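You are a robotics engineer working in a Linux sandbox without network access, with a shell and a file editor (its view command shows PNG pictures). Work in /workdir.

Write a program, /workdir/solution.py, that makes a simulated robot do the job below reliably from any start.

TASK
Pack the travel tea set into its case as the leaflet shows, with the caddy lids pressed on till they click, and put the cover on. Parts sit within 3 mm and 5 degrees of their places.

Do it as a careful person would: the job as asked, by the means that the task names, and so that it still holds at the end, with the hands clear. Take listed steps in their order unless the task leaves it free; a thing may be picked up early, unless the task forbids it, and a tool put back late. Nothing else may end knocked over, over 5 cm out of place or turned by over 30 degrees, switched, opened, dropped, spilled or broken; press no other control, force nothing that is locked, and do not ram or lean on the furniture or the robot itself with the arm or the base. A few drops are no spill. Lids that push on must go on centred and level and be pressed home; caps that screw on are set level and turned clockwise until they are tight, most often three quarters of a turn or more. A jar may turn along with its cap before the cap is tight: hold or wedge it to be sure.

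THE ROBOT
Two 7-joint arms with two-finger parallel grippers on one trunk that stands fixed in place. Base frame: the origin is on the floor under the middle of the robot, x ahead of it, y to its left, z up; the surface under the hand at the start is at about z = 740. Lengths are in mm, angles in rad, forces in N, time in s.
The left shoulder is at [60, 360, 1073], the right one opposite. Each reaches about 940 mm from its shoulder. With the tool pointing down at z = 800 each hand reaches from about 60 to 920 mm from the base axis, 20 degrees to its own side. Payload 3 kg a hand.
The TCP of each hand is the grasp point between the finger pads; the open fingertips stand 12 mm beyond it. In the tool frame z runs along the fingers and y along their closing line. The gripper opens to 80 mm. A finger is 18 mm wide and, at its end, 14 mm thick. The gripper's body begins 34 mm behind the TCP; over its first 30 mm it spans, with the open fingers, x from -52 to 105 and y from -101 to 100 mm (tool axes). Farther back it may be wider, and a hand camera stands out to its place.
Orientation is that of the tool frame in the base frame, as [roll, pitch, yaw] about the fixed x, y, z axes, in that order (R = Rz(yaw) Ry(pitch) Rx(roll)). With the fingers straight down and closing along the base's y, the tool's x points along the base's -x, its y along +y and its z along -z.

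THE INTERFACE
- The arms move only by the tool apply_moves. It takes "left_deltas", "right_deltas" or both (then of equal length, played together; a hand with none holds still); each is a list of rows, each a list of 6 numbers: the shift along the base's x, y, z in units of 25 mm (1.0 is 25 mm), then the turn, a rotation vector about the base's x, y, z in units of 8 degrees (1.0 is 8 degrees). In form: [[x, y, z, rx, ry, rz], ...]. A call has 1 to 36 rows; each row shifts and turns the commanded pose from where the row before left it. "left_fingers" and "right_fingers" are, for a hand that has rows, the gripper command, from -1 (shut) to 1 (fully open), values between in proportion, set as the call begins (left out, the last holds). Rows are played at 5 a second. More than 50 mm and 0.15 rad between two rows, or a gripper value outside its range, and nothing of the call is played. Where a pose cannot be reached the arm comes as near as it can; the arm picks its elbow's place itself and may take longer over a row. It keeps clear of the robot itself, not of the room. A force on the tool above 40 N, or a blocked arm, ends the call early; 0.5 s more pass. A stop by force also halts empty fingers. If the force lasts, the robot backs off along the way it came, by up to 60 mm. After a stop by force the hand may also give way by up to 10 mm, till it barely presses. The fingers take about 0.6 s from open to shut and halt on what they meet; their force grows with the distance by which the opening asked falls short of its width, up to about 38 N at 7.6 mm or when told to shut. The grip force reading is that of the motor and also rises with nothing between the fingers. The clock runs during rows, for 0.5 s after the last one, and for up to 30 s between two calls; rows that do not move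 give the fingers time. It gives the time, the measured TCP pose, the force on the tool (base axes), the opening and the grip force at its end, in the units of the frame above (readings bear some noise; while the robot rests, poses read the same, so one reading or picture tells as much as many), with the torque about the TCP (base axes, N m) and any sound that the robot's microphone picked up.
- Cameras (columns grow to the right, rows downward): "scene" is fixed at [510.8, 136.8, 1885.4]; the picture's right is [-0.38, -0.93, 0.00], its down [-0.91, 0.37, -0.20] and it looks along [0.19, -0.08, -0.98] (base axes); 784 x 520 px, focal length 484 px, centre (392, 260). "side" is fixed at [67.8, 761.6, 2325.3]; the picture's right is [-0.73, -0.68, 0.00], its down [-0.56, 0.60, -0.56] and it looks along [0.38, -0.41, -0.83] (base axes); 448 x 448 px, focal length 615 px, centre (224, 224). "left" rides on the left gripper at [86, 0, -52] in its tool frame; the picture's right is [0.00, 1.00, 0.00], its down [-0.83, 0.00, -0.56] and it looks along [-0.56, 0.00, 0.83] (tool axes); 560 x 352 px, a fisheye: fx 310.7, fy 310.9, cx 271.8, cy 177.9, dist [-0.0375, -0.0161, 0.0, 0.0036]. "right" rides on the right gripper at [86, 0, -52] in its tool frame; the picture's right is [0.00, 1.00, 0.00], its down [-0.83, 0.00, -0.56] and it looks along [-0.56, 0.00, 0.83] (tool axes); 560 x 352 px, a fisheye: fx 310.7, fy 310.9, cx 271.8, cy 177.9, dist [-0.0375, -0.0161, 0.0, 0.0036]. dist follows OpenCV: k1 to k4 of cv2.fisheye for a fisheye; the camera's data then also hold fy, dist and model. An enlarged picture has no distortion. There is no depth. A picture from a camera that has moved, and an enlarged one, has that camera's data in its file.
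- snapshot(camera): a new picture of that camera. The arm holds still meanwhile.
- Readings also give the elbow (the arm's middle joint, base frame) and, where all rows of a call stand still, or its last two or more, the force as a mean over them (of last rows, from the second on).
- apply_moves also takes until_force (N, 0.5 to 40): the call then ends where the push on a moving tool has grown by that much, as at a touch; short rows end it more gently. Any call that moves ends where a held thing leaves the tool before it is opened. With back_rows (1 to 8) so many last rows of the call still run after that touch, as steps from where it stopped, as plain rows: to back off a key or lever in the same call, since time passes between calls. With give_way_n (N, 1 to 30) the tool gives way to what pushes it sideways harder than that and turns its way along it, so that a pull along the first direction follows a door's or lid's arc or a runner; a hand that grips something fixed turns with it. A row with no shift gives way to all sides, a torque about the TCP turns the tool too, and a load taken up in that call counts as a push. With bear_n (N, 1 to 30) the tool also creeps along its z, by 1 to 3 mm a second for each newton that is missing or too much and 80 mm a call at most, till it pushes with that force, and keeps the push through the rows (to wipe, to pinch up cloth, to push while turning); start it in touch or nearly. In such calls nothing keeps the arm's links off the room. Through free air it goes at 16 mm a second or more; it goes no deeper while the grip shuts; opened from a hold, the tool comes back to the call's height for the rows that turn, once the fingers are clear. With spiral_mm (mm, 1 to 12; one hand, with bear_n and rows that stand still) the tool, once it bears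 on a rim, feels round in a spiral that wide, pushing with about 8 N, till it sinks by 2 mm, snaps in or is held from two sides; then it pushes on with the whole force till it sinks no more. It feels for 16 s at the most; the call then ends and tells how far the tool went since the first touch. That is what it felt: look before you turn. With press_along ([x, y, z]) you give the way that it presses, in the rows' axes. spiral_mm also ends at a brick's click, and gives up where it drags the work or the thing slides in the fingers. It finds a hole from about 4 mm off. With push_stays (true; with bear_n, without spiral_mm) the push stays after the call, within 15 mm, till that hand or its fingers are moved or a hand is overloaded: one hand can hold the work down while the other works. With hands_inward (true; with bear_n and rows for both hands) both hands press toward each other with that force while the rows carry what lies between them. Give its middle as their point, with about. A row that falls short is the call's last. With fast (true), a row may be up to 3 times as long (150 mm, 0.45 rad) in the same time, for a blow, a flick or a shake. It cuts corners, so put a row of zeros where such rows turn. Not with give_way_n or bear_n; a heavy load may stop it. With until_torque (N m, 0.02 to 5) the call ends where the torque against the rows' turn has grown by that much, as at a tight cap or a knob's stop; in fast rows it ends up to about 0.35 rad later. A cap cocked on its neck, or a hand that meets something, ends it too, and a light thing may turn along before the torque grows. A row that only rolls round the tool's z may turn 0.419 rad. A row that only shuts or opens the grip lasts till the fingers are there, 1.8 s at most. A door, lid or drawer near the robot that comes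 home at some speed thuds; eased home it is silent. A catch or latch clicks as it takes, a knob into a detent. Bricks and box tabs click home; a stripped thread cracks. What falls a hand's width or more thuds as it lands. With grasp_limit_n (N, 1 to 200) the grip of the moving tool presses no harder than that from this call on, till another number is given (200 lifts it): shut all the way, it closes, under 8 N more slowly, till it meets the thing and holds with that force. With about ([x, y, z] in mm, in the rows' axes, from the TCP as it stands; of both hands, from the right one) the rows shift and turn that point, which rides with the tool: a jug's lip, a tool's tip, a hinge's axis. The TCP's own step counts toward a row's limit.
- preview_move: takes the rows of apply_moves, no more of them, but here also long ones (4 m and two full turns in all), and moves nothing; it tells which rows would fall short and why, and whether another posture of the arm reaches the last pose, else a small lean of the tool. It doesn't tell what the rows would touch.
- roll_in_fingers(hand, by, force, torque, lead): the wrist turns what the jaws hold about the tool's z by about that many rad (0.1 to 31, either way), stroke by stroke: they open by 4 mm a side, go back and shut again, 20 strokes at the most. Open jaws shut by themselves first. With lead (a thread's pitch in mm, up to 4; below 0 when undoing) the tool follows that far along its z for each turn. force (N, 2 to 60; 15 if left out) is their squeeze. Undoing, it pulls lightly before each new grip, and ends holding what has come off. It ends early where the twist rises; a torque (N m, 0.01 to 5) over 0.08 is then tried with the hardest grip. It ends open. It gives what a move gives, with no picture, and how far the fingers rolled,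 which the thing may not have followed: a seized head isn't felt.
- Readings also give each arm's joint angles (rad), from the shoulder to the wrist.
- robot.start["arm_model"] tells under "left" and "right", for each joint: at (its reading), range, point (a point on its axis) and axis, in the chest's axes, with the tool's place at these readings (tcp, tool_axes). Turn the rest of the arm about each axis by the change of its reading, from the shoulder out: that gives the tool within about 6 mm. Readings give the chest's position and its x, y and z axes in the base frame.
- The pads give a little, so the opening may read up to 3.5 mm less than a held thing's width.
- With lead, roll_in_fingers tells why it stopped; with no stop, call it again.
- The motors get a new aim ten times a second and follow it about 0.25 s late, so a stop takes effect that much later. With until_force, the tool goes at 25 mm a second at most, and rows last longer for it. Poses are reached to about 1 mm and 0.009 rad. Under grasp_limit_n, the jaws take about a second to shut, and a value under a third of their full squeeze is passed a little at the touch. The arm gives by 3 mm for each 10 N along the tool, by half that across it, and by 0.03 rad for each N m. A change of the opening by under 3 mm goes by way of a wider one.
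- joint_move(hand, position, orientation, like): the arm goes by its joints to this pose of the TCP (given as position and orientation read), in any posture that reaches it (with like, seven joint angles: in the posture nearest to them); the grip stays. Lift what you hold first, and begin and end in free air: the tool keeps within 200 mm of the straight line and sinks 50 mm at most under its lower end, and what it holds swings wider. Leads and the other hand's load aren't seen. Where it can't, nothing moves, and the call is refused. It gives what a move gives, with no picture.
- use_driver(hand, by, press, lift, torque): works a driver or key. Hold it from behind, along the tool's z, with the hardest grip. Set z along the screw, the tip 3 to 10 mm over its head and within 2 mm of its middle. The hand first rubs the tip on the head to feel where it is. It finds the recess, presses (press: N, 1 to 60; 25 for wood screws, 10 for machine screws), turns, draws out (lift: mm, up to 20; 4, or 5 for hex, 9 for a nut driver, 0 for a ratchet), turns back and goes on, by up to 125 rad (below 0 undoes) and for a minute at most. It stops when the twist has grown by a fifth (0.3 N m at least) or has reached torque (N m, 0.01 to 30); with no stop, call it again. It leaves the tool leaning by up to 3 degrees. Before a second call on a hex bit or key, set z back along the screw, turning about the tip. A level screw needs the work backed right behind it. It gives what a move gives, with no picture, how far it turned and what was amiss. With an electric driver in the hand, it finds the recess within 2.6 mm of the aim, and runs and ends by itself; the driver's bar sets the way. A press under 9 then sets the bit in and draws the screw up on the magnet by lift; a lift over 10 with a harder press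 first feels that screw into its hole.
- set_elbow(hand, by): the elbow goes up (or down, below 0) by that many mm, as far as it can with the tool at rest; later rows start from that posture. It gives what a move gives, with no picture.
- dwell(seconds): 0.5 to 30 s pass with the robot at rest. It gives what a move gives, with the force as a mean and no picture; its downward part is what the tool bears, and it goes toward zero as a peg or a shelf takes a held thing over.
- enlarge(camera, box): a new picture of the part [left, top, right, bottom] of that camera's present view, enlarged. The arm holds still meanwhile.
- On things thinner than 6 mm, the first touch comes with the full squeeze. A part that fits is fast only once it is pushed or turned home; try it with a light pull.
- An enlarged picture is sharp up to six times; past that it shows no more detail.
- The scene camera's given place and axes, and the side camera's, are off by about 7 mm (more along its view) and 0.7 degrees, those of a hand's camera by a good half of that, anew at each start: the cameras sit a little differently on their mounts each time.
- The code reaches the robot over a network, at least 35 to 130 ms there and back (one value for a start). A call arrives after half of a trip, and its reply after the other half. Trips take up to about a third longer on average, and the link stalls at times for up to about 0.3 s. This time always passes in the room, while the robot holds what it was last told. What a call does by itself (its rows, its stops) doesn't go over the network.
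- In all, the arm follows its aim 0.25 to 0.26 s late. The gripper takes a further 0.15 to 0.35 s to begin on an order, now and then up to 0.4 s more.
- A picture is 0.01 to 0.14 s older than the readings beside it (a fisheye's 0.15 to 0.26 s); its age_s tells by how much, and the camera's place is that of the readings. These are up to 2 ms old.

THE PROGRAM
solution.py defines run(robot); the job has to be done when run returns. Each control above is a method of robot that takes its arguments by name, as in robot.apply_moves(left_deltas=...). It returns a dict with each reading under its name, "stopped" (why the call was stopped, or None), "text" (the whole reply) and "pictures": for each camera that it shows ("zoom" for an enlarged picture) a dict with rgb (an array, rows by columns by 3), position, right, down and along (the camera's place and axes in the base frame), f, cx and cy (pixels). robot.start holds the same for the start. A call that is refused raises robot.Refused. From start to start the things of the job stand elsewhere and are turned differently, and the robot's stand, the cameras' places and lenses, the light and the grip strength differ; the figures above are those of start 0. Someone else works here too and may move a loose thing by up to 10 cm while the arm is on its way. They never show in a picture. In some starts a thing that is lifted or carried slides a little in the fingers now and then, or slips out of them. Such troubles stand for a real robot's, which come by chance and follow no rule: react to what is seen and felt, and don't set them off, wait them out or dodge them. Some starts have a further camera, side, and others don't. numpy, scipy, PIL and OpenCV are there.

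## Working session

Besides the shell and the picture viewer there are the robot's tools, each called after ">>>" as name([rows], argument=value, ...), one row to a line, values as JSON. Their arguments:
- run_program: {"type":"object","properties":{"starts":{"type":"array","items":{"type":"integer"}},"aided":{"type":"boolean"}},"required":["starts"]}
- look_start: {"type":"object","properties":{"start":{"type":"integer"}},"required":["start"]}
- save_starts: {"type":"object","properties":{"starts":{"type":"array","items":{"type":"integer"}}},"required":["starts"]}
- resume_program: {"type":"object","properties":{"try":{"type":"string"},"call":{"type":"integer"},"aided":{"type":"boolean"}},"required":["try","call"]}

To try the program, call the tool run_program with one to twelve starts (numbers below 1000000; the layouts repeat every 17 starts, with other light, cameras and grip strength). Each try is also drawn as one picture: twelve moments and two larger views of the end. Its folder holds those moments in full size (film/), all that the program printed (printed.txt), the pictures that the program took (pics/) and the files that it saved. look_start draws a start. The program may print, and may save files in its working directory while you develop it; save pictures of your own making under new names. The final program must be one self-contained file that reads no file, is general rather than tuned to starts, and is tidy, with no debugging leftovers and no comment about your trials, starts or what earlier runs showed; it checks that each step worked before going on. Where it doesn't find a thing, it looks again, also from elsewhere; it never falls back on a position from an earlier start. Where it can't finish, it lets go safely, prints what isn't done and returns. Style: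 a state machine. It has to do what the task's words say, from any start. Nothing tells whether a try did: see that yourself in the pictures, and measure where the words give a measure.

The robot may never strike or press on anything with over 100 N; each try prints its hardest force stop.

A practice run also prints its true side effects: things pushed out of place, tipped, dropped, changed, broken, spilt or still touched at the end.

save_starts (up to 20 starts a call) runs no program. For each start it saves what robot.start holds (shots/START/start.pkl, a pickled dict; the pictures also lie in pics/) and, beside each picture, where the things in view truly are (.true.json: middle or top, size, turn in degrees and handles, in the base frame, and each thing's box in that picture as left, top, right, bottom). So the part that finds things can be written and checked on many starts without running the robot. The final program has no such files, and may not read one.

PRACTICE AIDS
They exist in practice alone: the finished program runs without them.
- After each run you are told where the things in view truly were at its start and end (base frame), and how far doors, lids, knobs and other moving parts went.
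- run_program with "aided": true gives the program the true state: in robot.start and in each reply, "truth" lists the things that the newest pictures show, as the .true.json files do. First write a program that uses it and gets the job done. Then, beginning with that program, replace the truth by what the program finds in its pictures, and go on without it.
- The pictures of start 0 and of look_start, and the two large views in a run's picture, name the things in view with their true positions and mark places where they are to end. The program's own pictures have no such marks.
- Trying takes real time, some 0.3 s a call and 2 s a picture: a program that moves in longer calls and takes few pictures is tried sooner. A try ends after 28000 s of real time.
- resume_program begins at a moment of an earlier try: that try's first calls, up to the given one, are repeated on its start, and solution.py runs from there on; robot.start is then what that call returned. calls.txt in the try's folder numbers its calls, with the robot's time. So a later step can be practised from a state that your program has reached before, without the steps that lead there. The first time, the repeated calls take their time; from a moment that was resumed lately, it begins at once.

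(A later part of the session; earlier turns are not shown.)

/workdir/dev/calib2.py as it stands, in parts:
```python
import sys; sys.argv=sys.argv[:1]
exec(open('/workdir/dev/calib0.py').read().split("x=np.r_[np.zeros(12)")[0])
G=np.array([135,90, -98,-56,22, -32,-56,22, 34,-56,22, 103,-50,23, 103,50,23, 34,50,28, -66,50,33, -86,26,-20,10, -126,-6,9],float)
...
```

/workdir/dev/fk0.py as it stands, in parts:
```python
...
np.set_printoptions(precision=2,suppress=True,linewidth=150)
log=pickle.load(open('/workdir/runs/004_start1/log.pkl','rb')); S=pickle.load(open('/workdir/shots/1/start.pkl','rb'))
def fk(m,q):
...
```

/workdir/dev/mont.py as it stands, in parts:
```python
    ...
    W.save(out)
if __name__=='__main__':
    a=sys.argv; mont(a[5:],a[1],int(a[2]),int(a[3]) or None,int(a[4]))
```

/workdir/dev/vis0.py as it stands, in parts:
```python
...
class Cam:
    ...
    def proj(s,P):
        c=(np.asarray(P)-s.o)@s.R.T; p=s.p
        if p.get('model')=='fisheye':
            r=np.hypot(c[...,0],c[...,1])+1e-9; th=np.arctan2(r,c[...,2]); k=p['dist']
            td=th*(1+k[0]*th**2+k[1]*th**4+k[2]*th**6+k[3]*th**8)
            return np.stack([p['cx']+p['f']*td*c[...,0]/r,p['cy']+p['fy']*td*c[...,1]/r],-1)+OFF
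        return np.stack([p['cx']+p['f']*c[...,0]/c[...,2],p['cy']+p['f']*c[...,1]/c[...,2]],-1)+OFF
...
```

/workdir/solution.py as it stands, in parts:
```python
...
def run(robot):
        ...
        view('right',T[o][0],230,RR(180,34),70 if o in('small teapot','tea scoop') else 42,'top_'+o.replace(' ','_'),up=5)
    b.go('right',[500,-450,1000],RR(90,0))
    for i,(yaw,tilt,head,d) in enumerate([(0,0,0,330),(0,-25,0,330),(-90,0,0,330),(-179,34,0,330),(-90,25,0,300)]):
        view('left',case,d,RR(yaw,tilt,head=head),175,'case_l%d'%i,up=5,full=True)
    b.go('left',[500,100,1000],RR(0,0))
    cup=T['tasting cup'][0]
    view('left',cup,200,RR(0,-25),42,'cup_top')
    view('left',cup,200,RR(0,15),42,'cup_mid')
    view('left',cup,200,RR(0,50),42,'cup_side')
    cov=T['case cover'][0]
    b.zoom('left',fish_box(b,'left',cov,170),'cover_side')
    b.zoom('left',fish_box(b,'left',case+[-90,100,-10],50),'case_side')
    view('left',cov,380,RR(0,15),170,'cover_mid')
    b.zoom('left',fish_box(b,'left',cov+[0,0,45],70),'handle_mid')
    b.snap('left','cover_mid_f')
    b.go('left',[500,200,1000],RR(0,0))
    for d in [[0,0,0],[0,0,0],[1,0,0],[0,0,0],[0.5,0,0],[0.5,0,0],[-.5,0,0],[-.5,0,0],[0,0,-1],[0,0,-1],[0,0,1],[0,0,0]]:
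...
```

View /workdir/tmp/b.png

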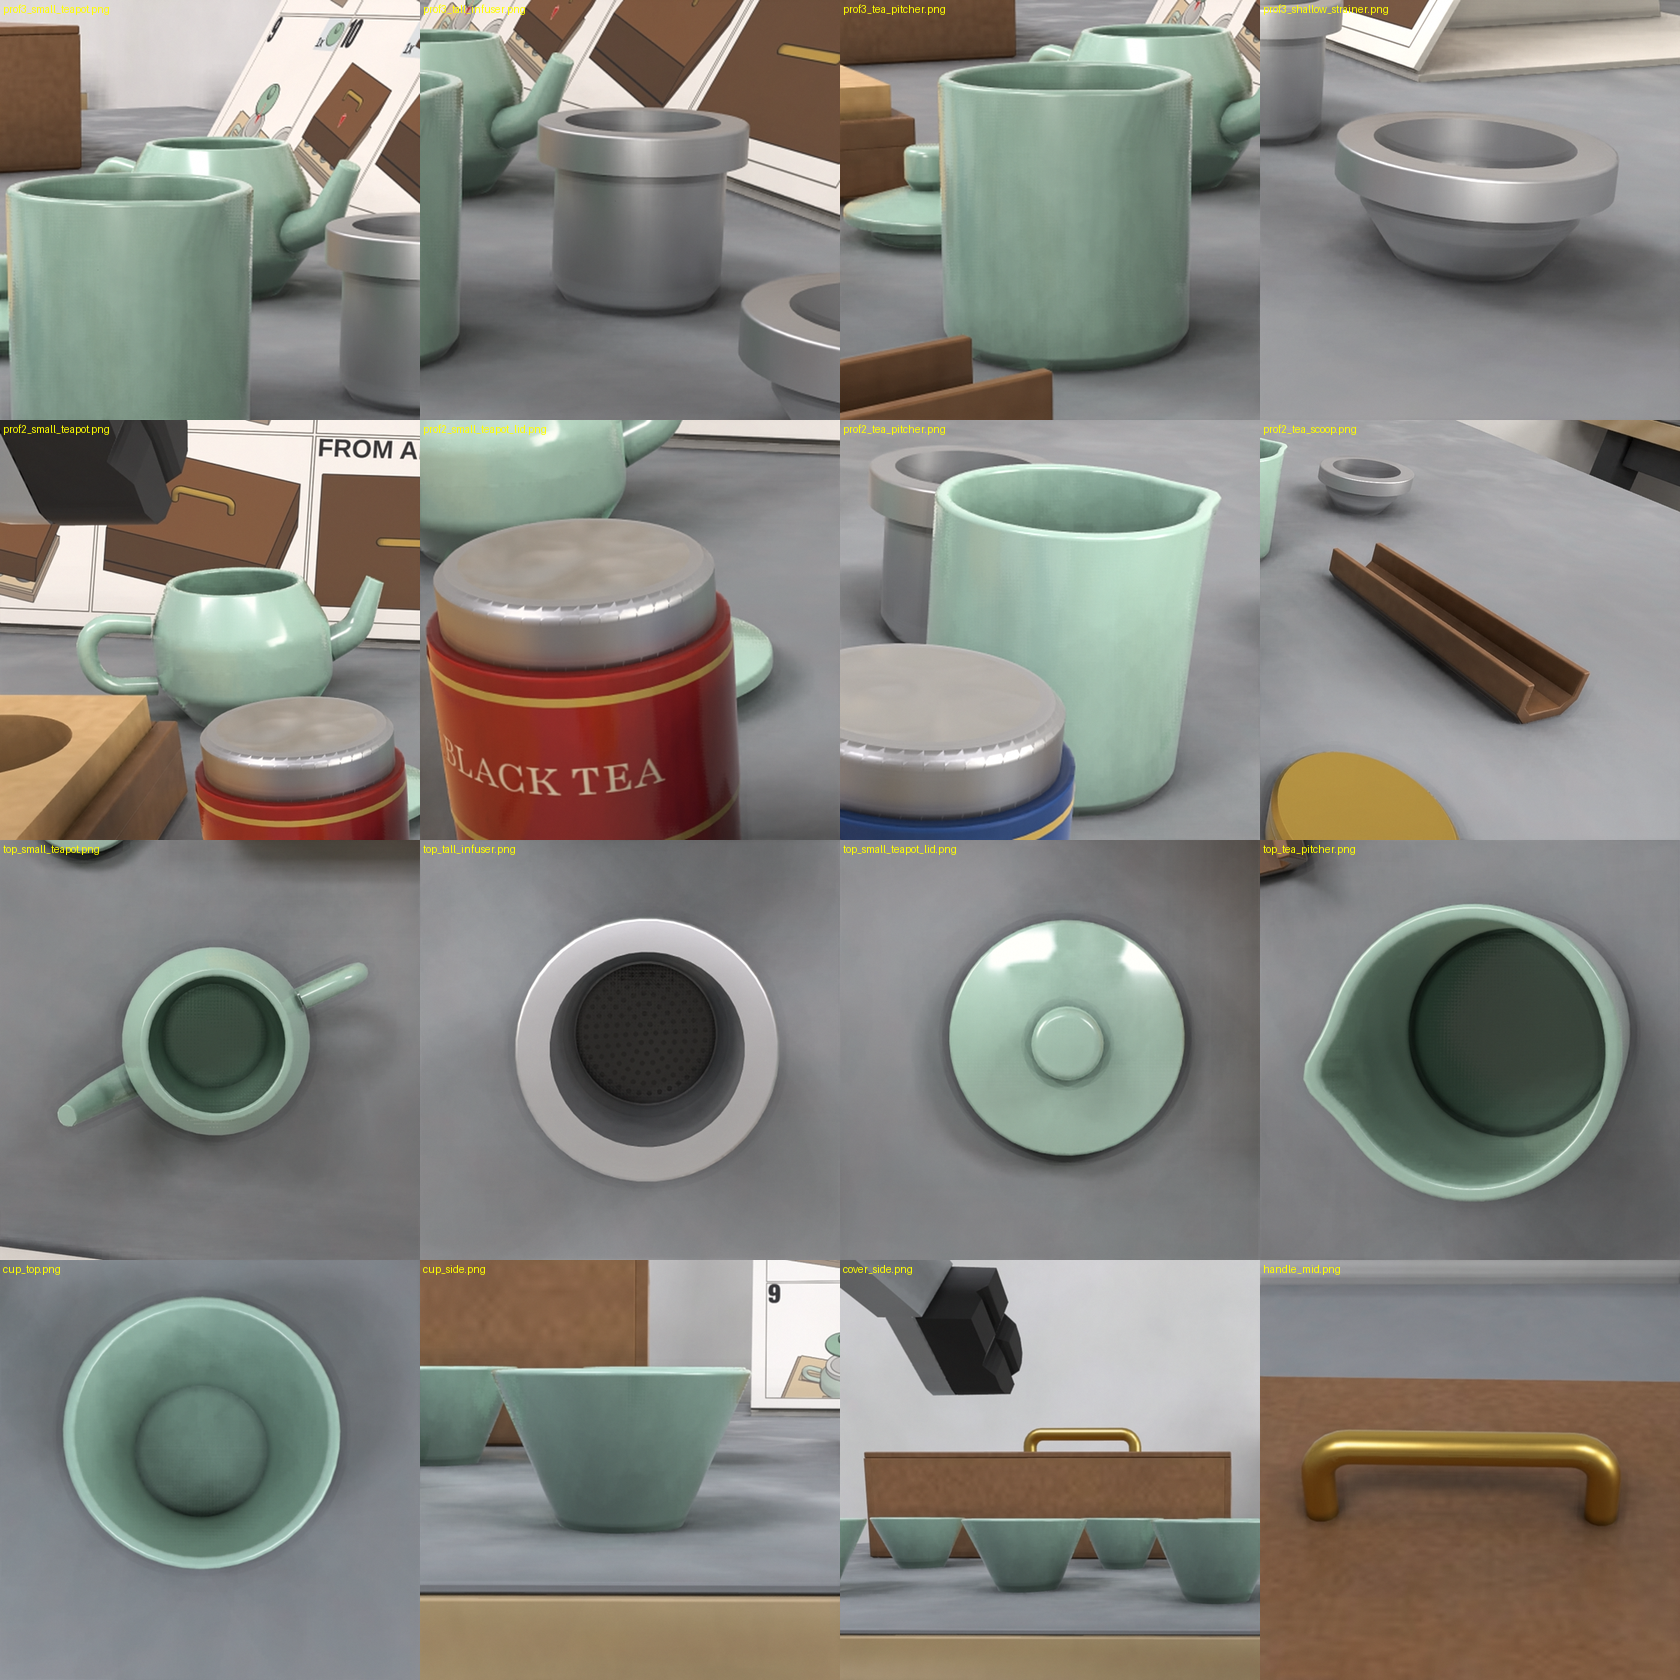

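```bash
cd /workdir; cat > dev/rect.py <<'E'
import sys; sys.path.insert(0,'/workdir/dev')
from vis0 import *
log={l['name']:l for l in pickle.load(open('/workdir/runs/004_start1/log.pkl','rb'))}
D={'right':np.r_[2.89,-2.22,1.51,np.radians([.28,-.06,.2])],'left':np.r_[-.87,-3.52,-3.62,np.radians([-.3,.42,-.31])]}
def C(n): p=log[n]['pic']; return Cam(p,D[p['camera']])
def rect(n,c,hw,z0,z1,k=8,e=None,top=None):
    cam=C(n); c=np.array([*c,740.]); 
    if e is None: d=c-cam.o; e=np.array([d[1],-d[0],0]); e/=np.linalg.norm(e)
    u=np.arange(-hw*k,hw*k)/k; z=np.arange(z1*k,z0*k,-1)/k
    P=c+u[None,:,None]*e+z[:,None,None]*np.array([0,0,1.]) if top is None else c+[0,0,top]+u[None,:,None]*e+z[:,None,None]*np.array([-e[1],e[0],0])
    uv=cam.proj(P).astype(np.float32); im=cv2.remap(log[n]['pic']['rgb'],uv[...,0],uv[...,1],cv2.INTER_CUBIC); o=im.copy()
    for a in range(-(hw//5)*5,hw,5):
        x=(a+hw)*k; cv2.line(o,(x,0),(x,im.shape[0]),(255,0,0) if a%10==0 else (0,0,255),1)
    for a in range((z0//5+1)*5,z1,5):
        y=(z1-a)*k; cv2.line(o,(0,y),(im.shape[1],y),(255,0,0) if a%10==0 else (0,0,255),1)
    im=cv2.addWeighted(im,.7,o,.3,0)
    for a in range(-(hw//10)*10,hw,10): cv2.putText(im,str(a),((a+hw)*k-8,12),0,.4,(255,255,0),1)
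    for a in range((z0//10+1)*10,z1,10): cv2.putText(im,str(a),(2,(z1-a)*k+4),0,.4,(255,255,0),1)
    return im
def pack(rows,out):
    R=[]
    for r in rows:
        h=max(i.shape[0] for i in r); R.append(np.hstack([np.pad(i,((0,h-i.shape[0]),(0,4),(0,0))) for i in r]))
    w=max(i.shape[1] for i in R); cv2.imwrite(out,np.vstack([np.pad(i,((0,4),(0,w-i.shape[1]),(0,0))) for i in R])[...,::-1])
if __name__=='__main__':
    a=np.radians(-64); e=np.array([np.cos(a),np.sin(a),0])
    pack([[rect('prof2_small_teapot',(919,-213),65,-5,60,e=e),rect('prof1_small_teapot',(919,-213),38,-5,60)],
      [rect('prof1_red_tea_caddy',(743,-265),28,-5,65),rect('prof3_tall_infuser',(903,-364),28,-8,50),rect('prof1_shallow_strainer',(884,-478),32,-5,35)],
      [rect('cup_side',(635,171),32,-5,38),rect('prof3_tea_pitcher',(825,-264),30,-8,32),rect('prof3_tea_pitcher',(821,-372),32,-10,65)]],'/workdir/tmp/a.png')
E
python3 dev/rect.py
```

```text
(no output)
```

View /workdir/tmp/a.png

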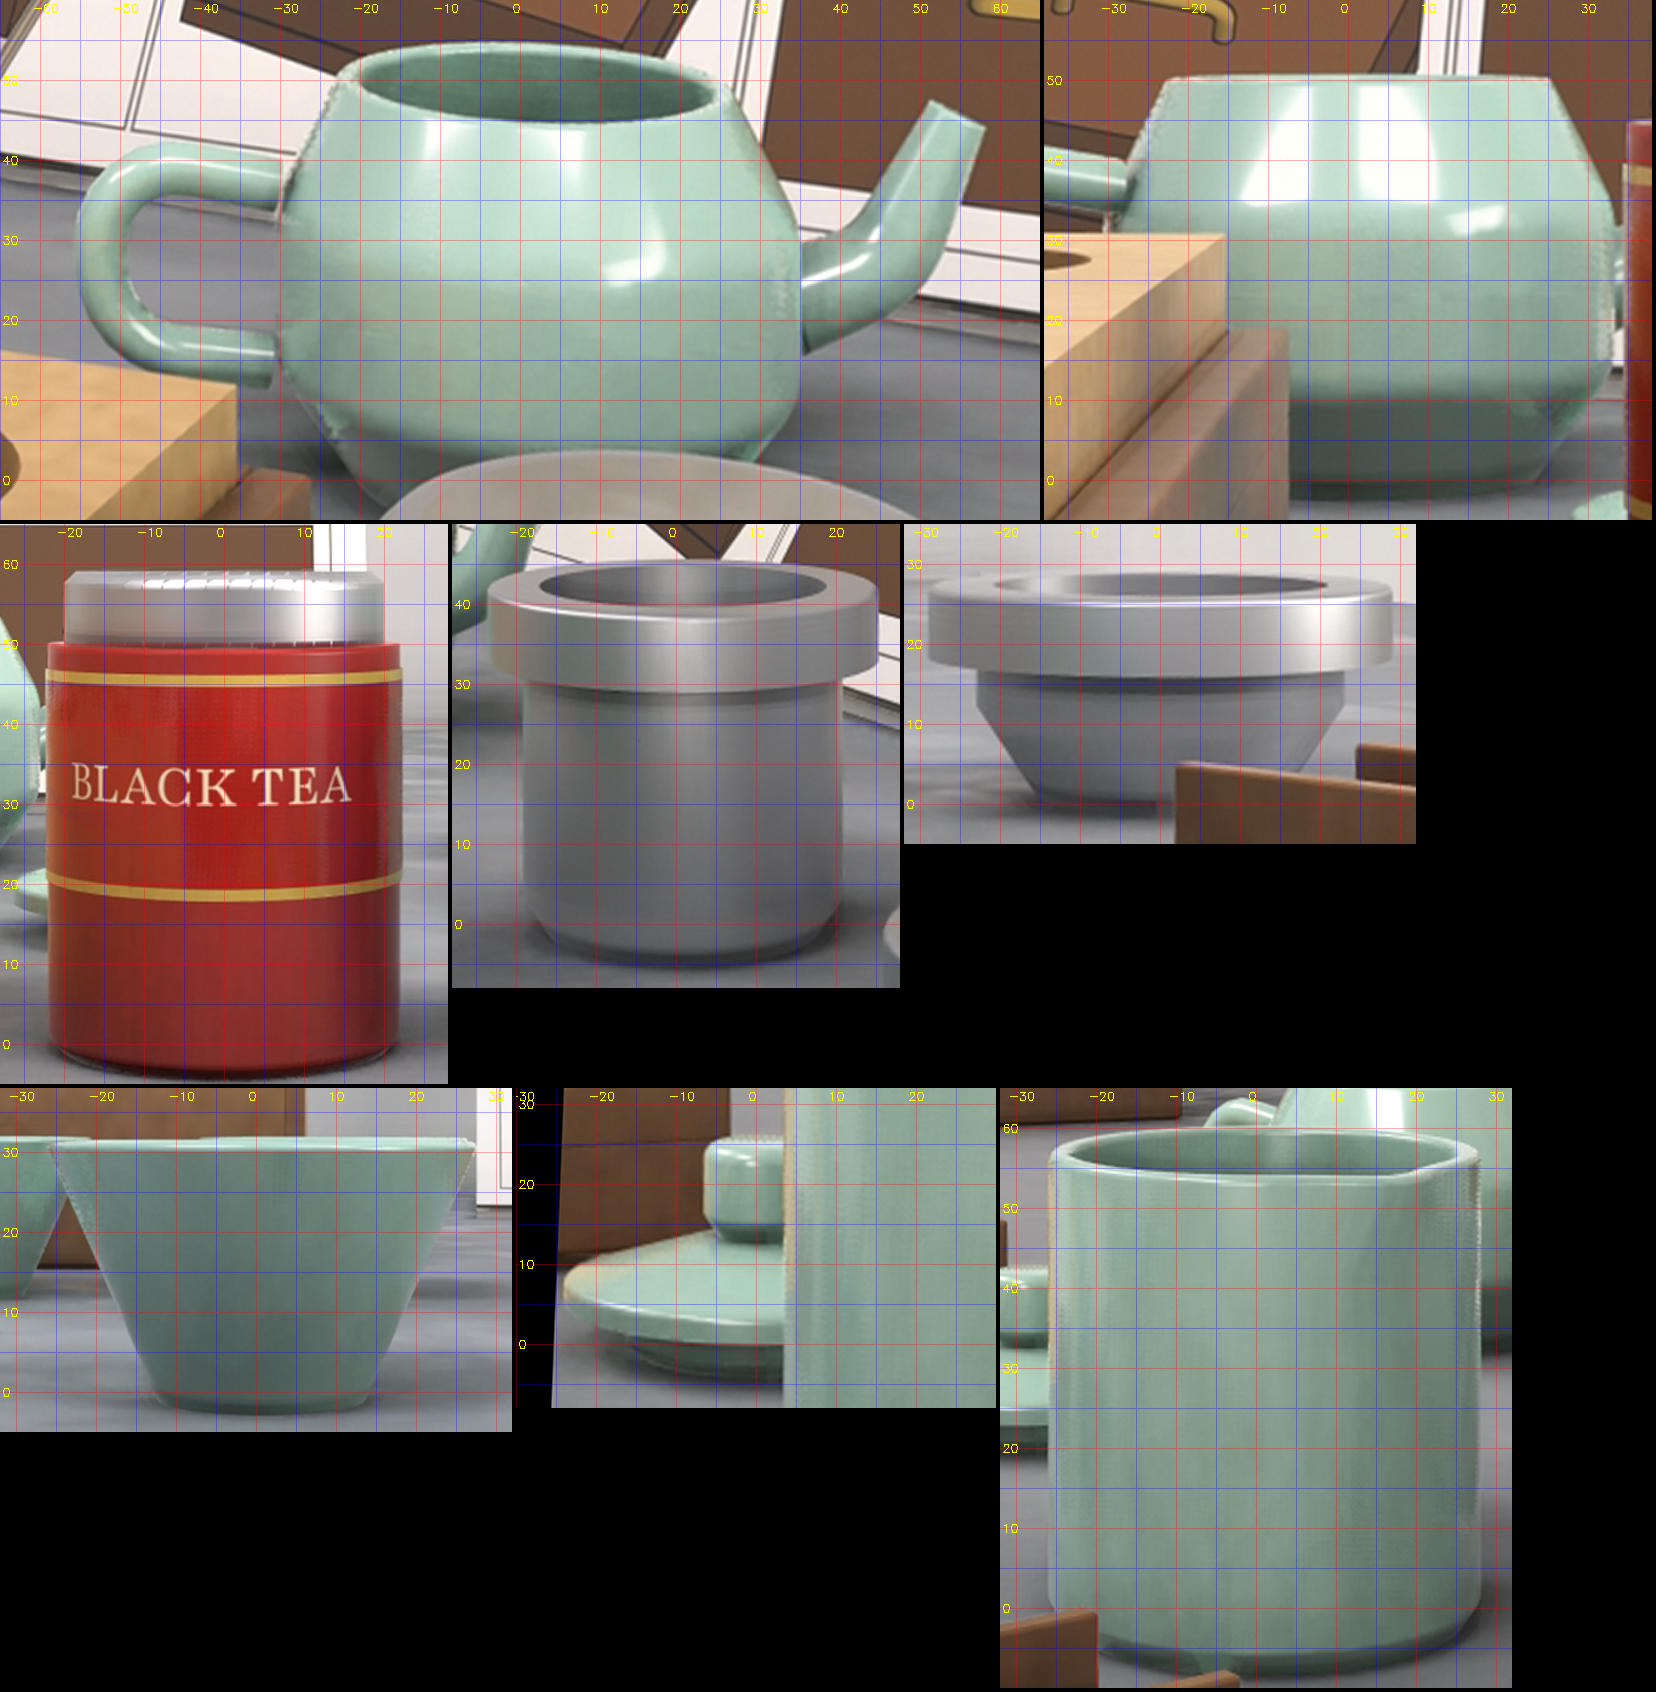

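```bash
cd /workdir; cat > dev/rect2.py <<'E'
from rect import *
ey=np.array([0,-1.,0]); 
a=np.radians(14); es=np.array([np.sin(a),-np.cos(a),0]); sc=np.array([732,-446.])-55*np.array([np.cos(a),np.sin(a)])
a=np.radians(-92); ec=np.array([np.cos(a),np.sin(a),0]); fc=np.array([918,298.])-96*np.array([-np.sin(a),np.cos(a)])
# caddy lid centre from the top view
c=C('top_lid'); 
l2={l['name']:l for l in pickle.load(open('/workdir/runs/003_start1/log.pkl','rb'))}
for n in ['hand_side','hand_back']:
    log[n]=l2[n]; print(l2[n]['state']['right_position'])
pack([[rect('cover_side',(918,298),70,75,125,k=6,e=ec),rect('cover_side',fc-ec[:2]*130,25,0,95,k=5,e=ec),rect('case_side',(741.3-96,-70.3+135),22,-2,42,k=8,e=ey)],
      [rect('prof1_tea_scoop',sc,20,-3,22,k=10,e=es),rect('prof1_tea_scoop',(640,-352),40,-10,25,k=8),rect('prof0',(640,-275),40,-10,25,k=8)],
      [rect('hand_side',(560,-150),110,240,420,k=3,e=np.array([1.,0,0])),rect('hand_back',(560,-150),110,240,420,k=3,e=np.array([1.,0,0]))]],'/workdir/tmp/a.png')
# pocket floors: depth at which the floor circle matches best
from scipy.ndimage import gaussian_filter
R=Rot.from_euler('z',-90.05,degrees=True).as_matrix(); o=np.array([741.55,-70.36,776])
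for nm,(x,y,r) in dict(c1=(-98,-56,22),c2=(-32,-56,22),c3=(34,-56,22),blue=(103,-50,23),red=(103,50,23),pit=(34,50,28),pot=(-66,50,33),sl=(-30,-5,0),hs=(-113,50,-1),ss=(-19,50,-1)).items():
    out=[]
    for v in ['case_r0','case_r3','case_r8']:
        cam=C(v); im=gaussian_filter(log[v]['pic']['rgb'].astype(float),(.5,.5,0)); d=R.T@(o+R@[x,y,0]-cam.o); a0=np.arctan2(d[1],d[0])
        if r>0: a=a0+np.linspace(-.5,.5,15); P=np.c_[x+r*np.cos(a),y+r*np.sin(a),0*a]
        else: t=np.linspace(-8,8,15); P=np.c_[x+t,0*t+y+(15 if r==0 else 9),0*t]
        zs=np.arange(3,34,.25); val=[]
        for z in zs:
            uv=cam.proj((P-[0,0,z])@R.T+o); val.append([map_coordinates(im[...,k],[uv[:,1],uv[:,0]],order=1).mean() for k in range(3)])
        val=np.array(val); ch=(val[:,1]-val[:,2])/val.sum(1); out.append(zs[2:-2][np.argmax(ch[:-4]-ch[4:])])
    print(nm,out)
E
cd dev; python3 rect2.py
```

```text
[558.9, -151.2, 1001.4]
[560.5, -149.2, 998.9]
c1 [np.float64(19.5), np.float64(19.75), np.float64(18.75)]
c2 [np.float64(19.25), np.float64(19.75), np.float64(18.5)]
c3 [np.float64(19.25), np.float64(19.75), np.float64(18.75)]
blue [np.float64(19.0), np.float64(20.0), np.float64(18.5)]
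red [np.float64(18.75), np.float64(20.5), np.float64(18.5)]
pit [np.float64(18.75), np.float64(19.75), np.float64(18.5)]
pot [np.float64(18.75), np.float64(19.25), np.float64(18.75)]
sl [np.float64(8.25), np.float64(32.25), np.float64(8.0)]
hs [np.float64(19.0), np.float64(24.25), np.float64(15.5)]
ss [np.float64(19.25), np.float64(8.0), np.float64(15.25)]
```

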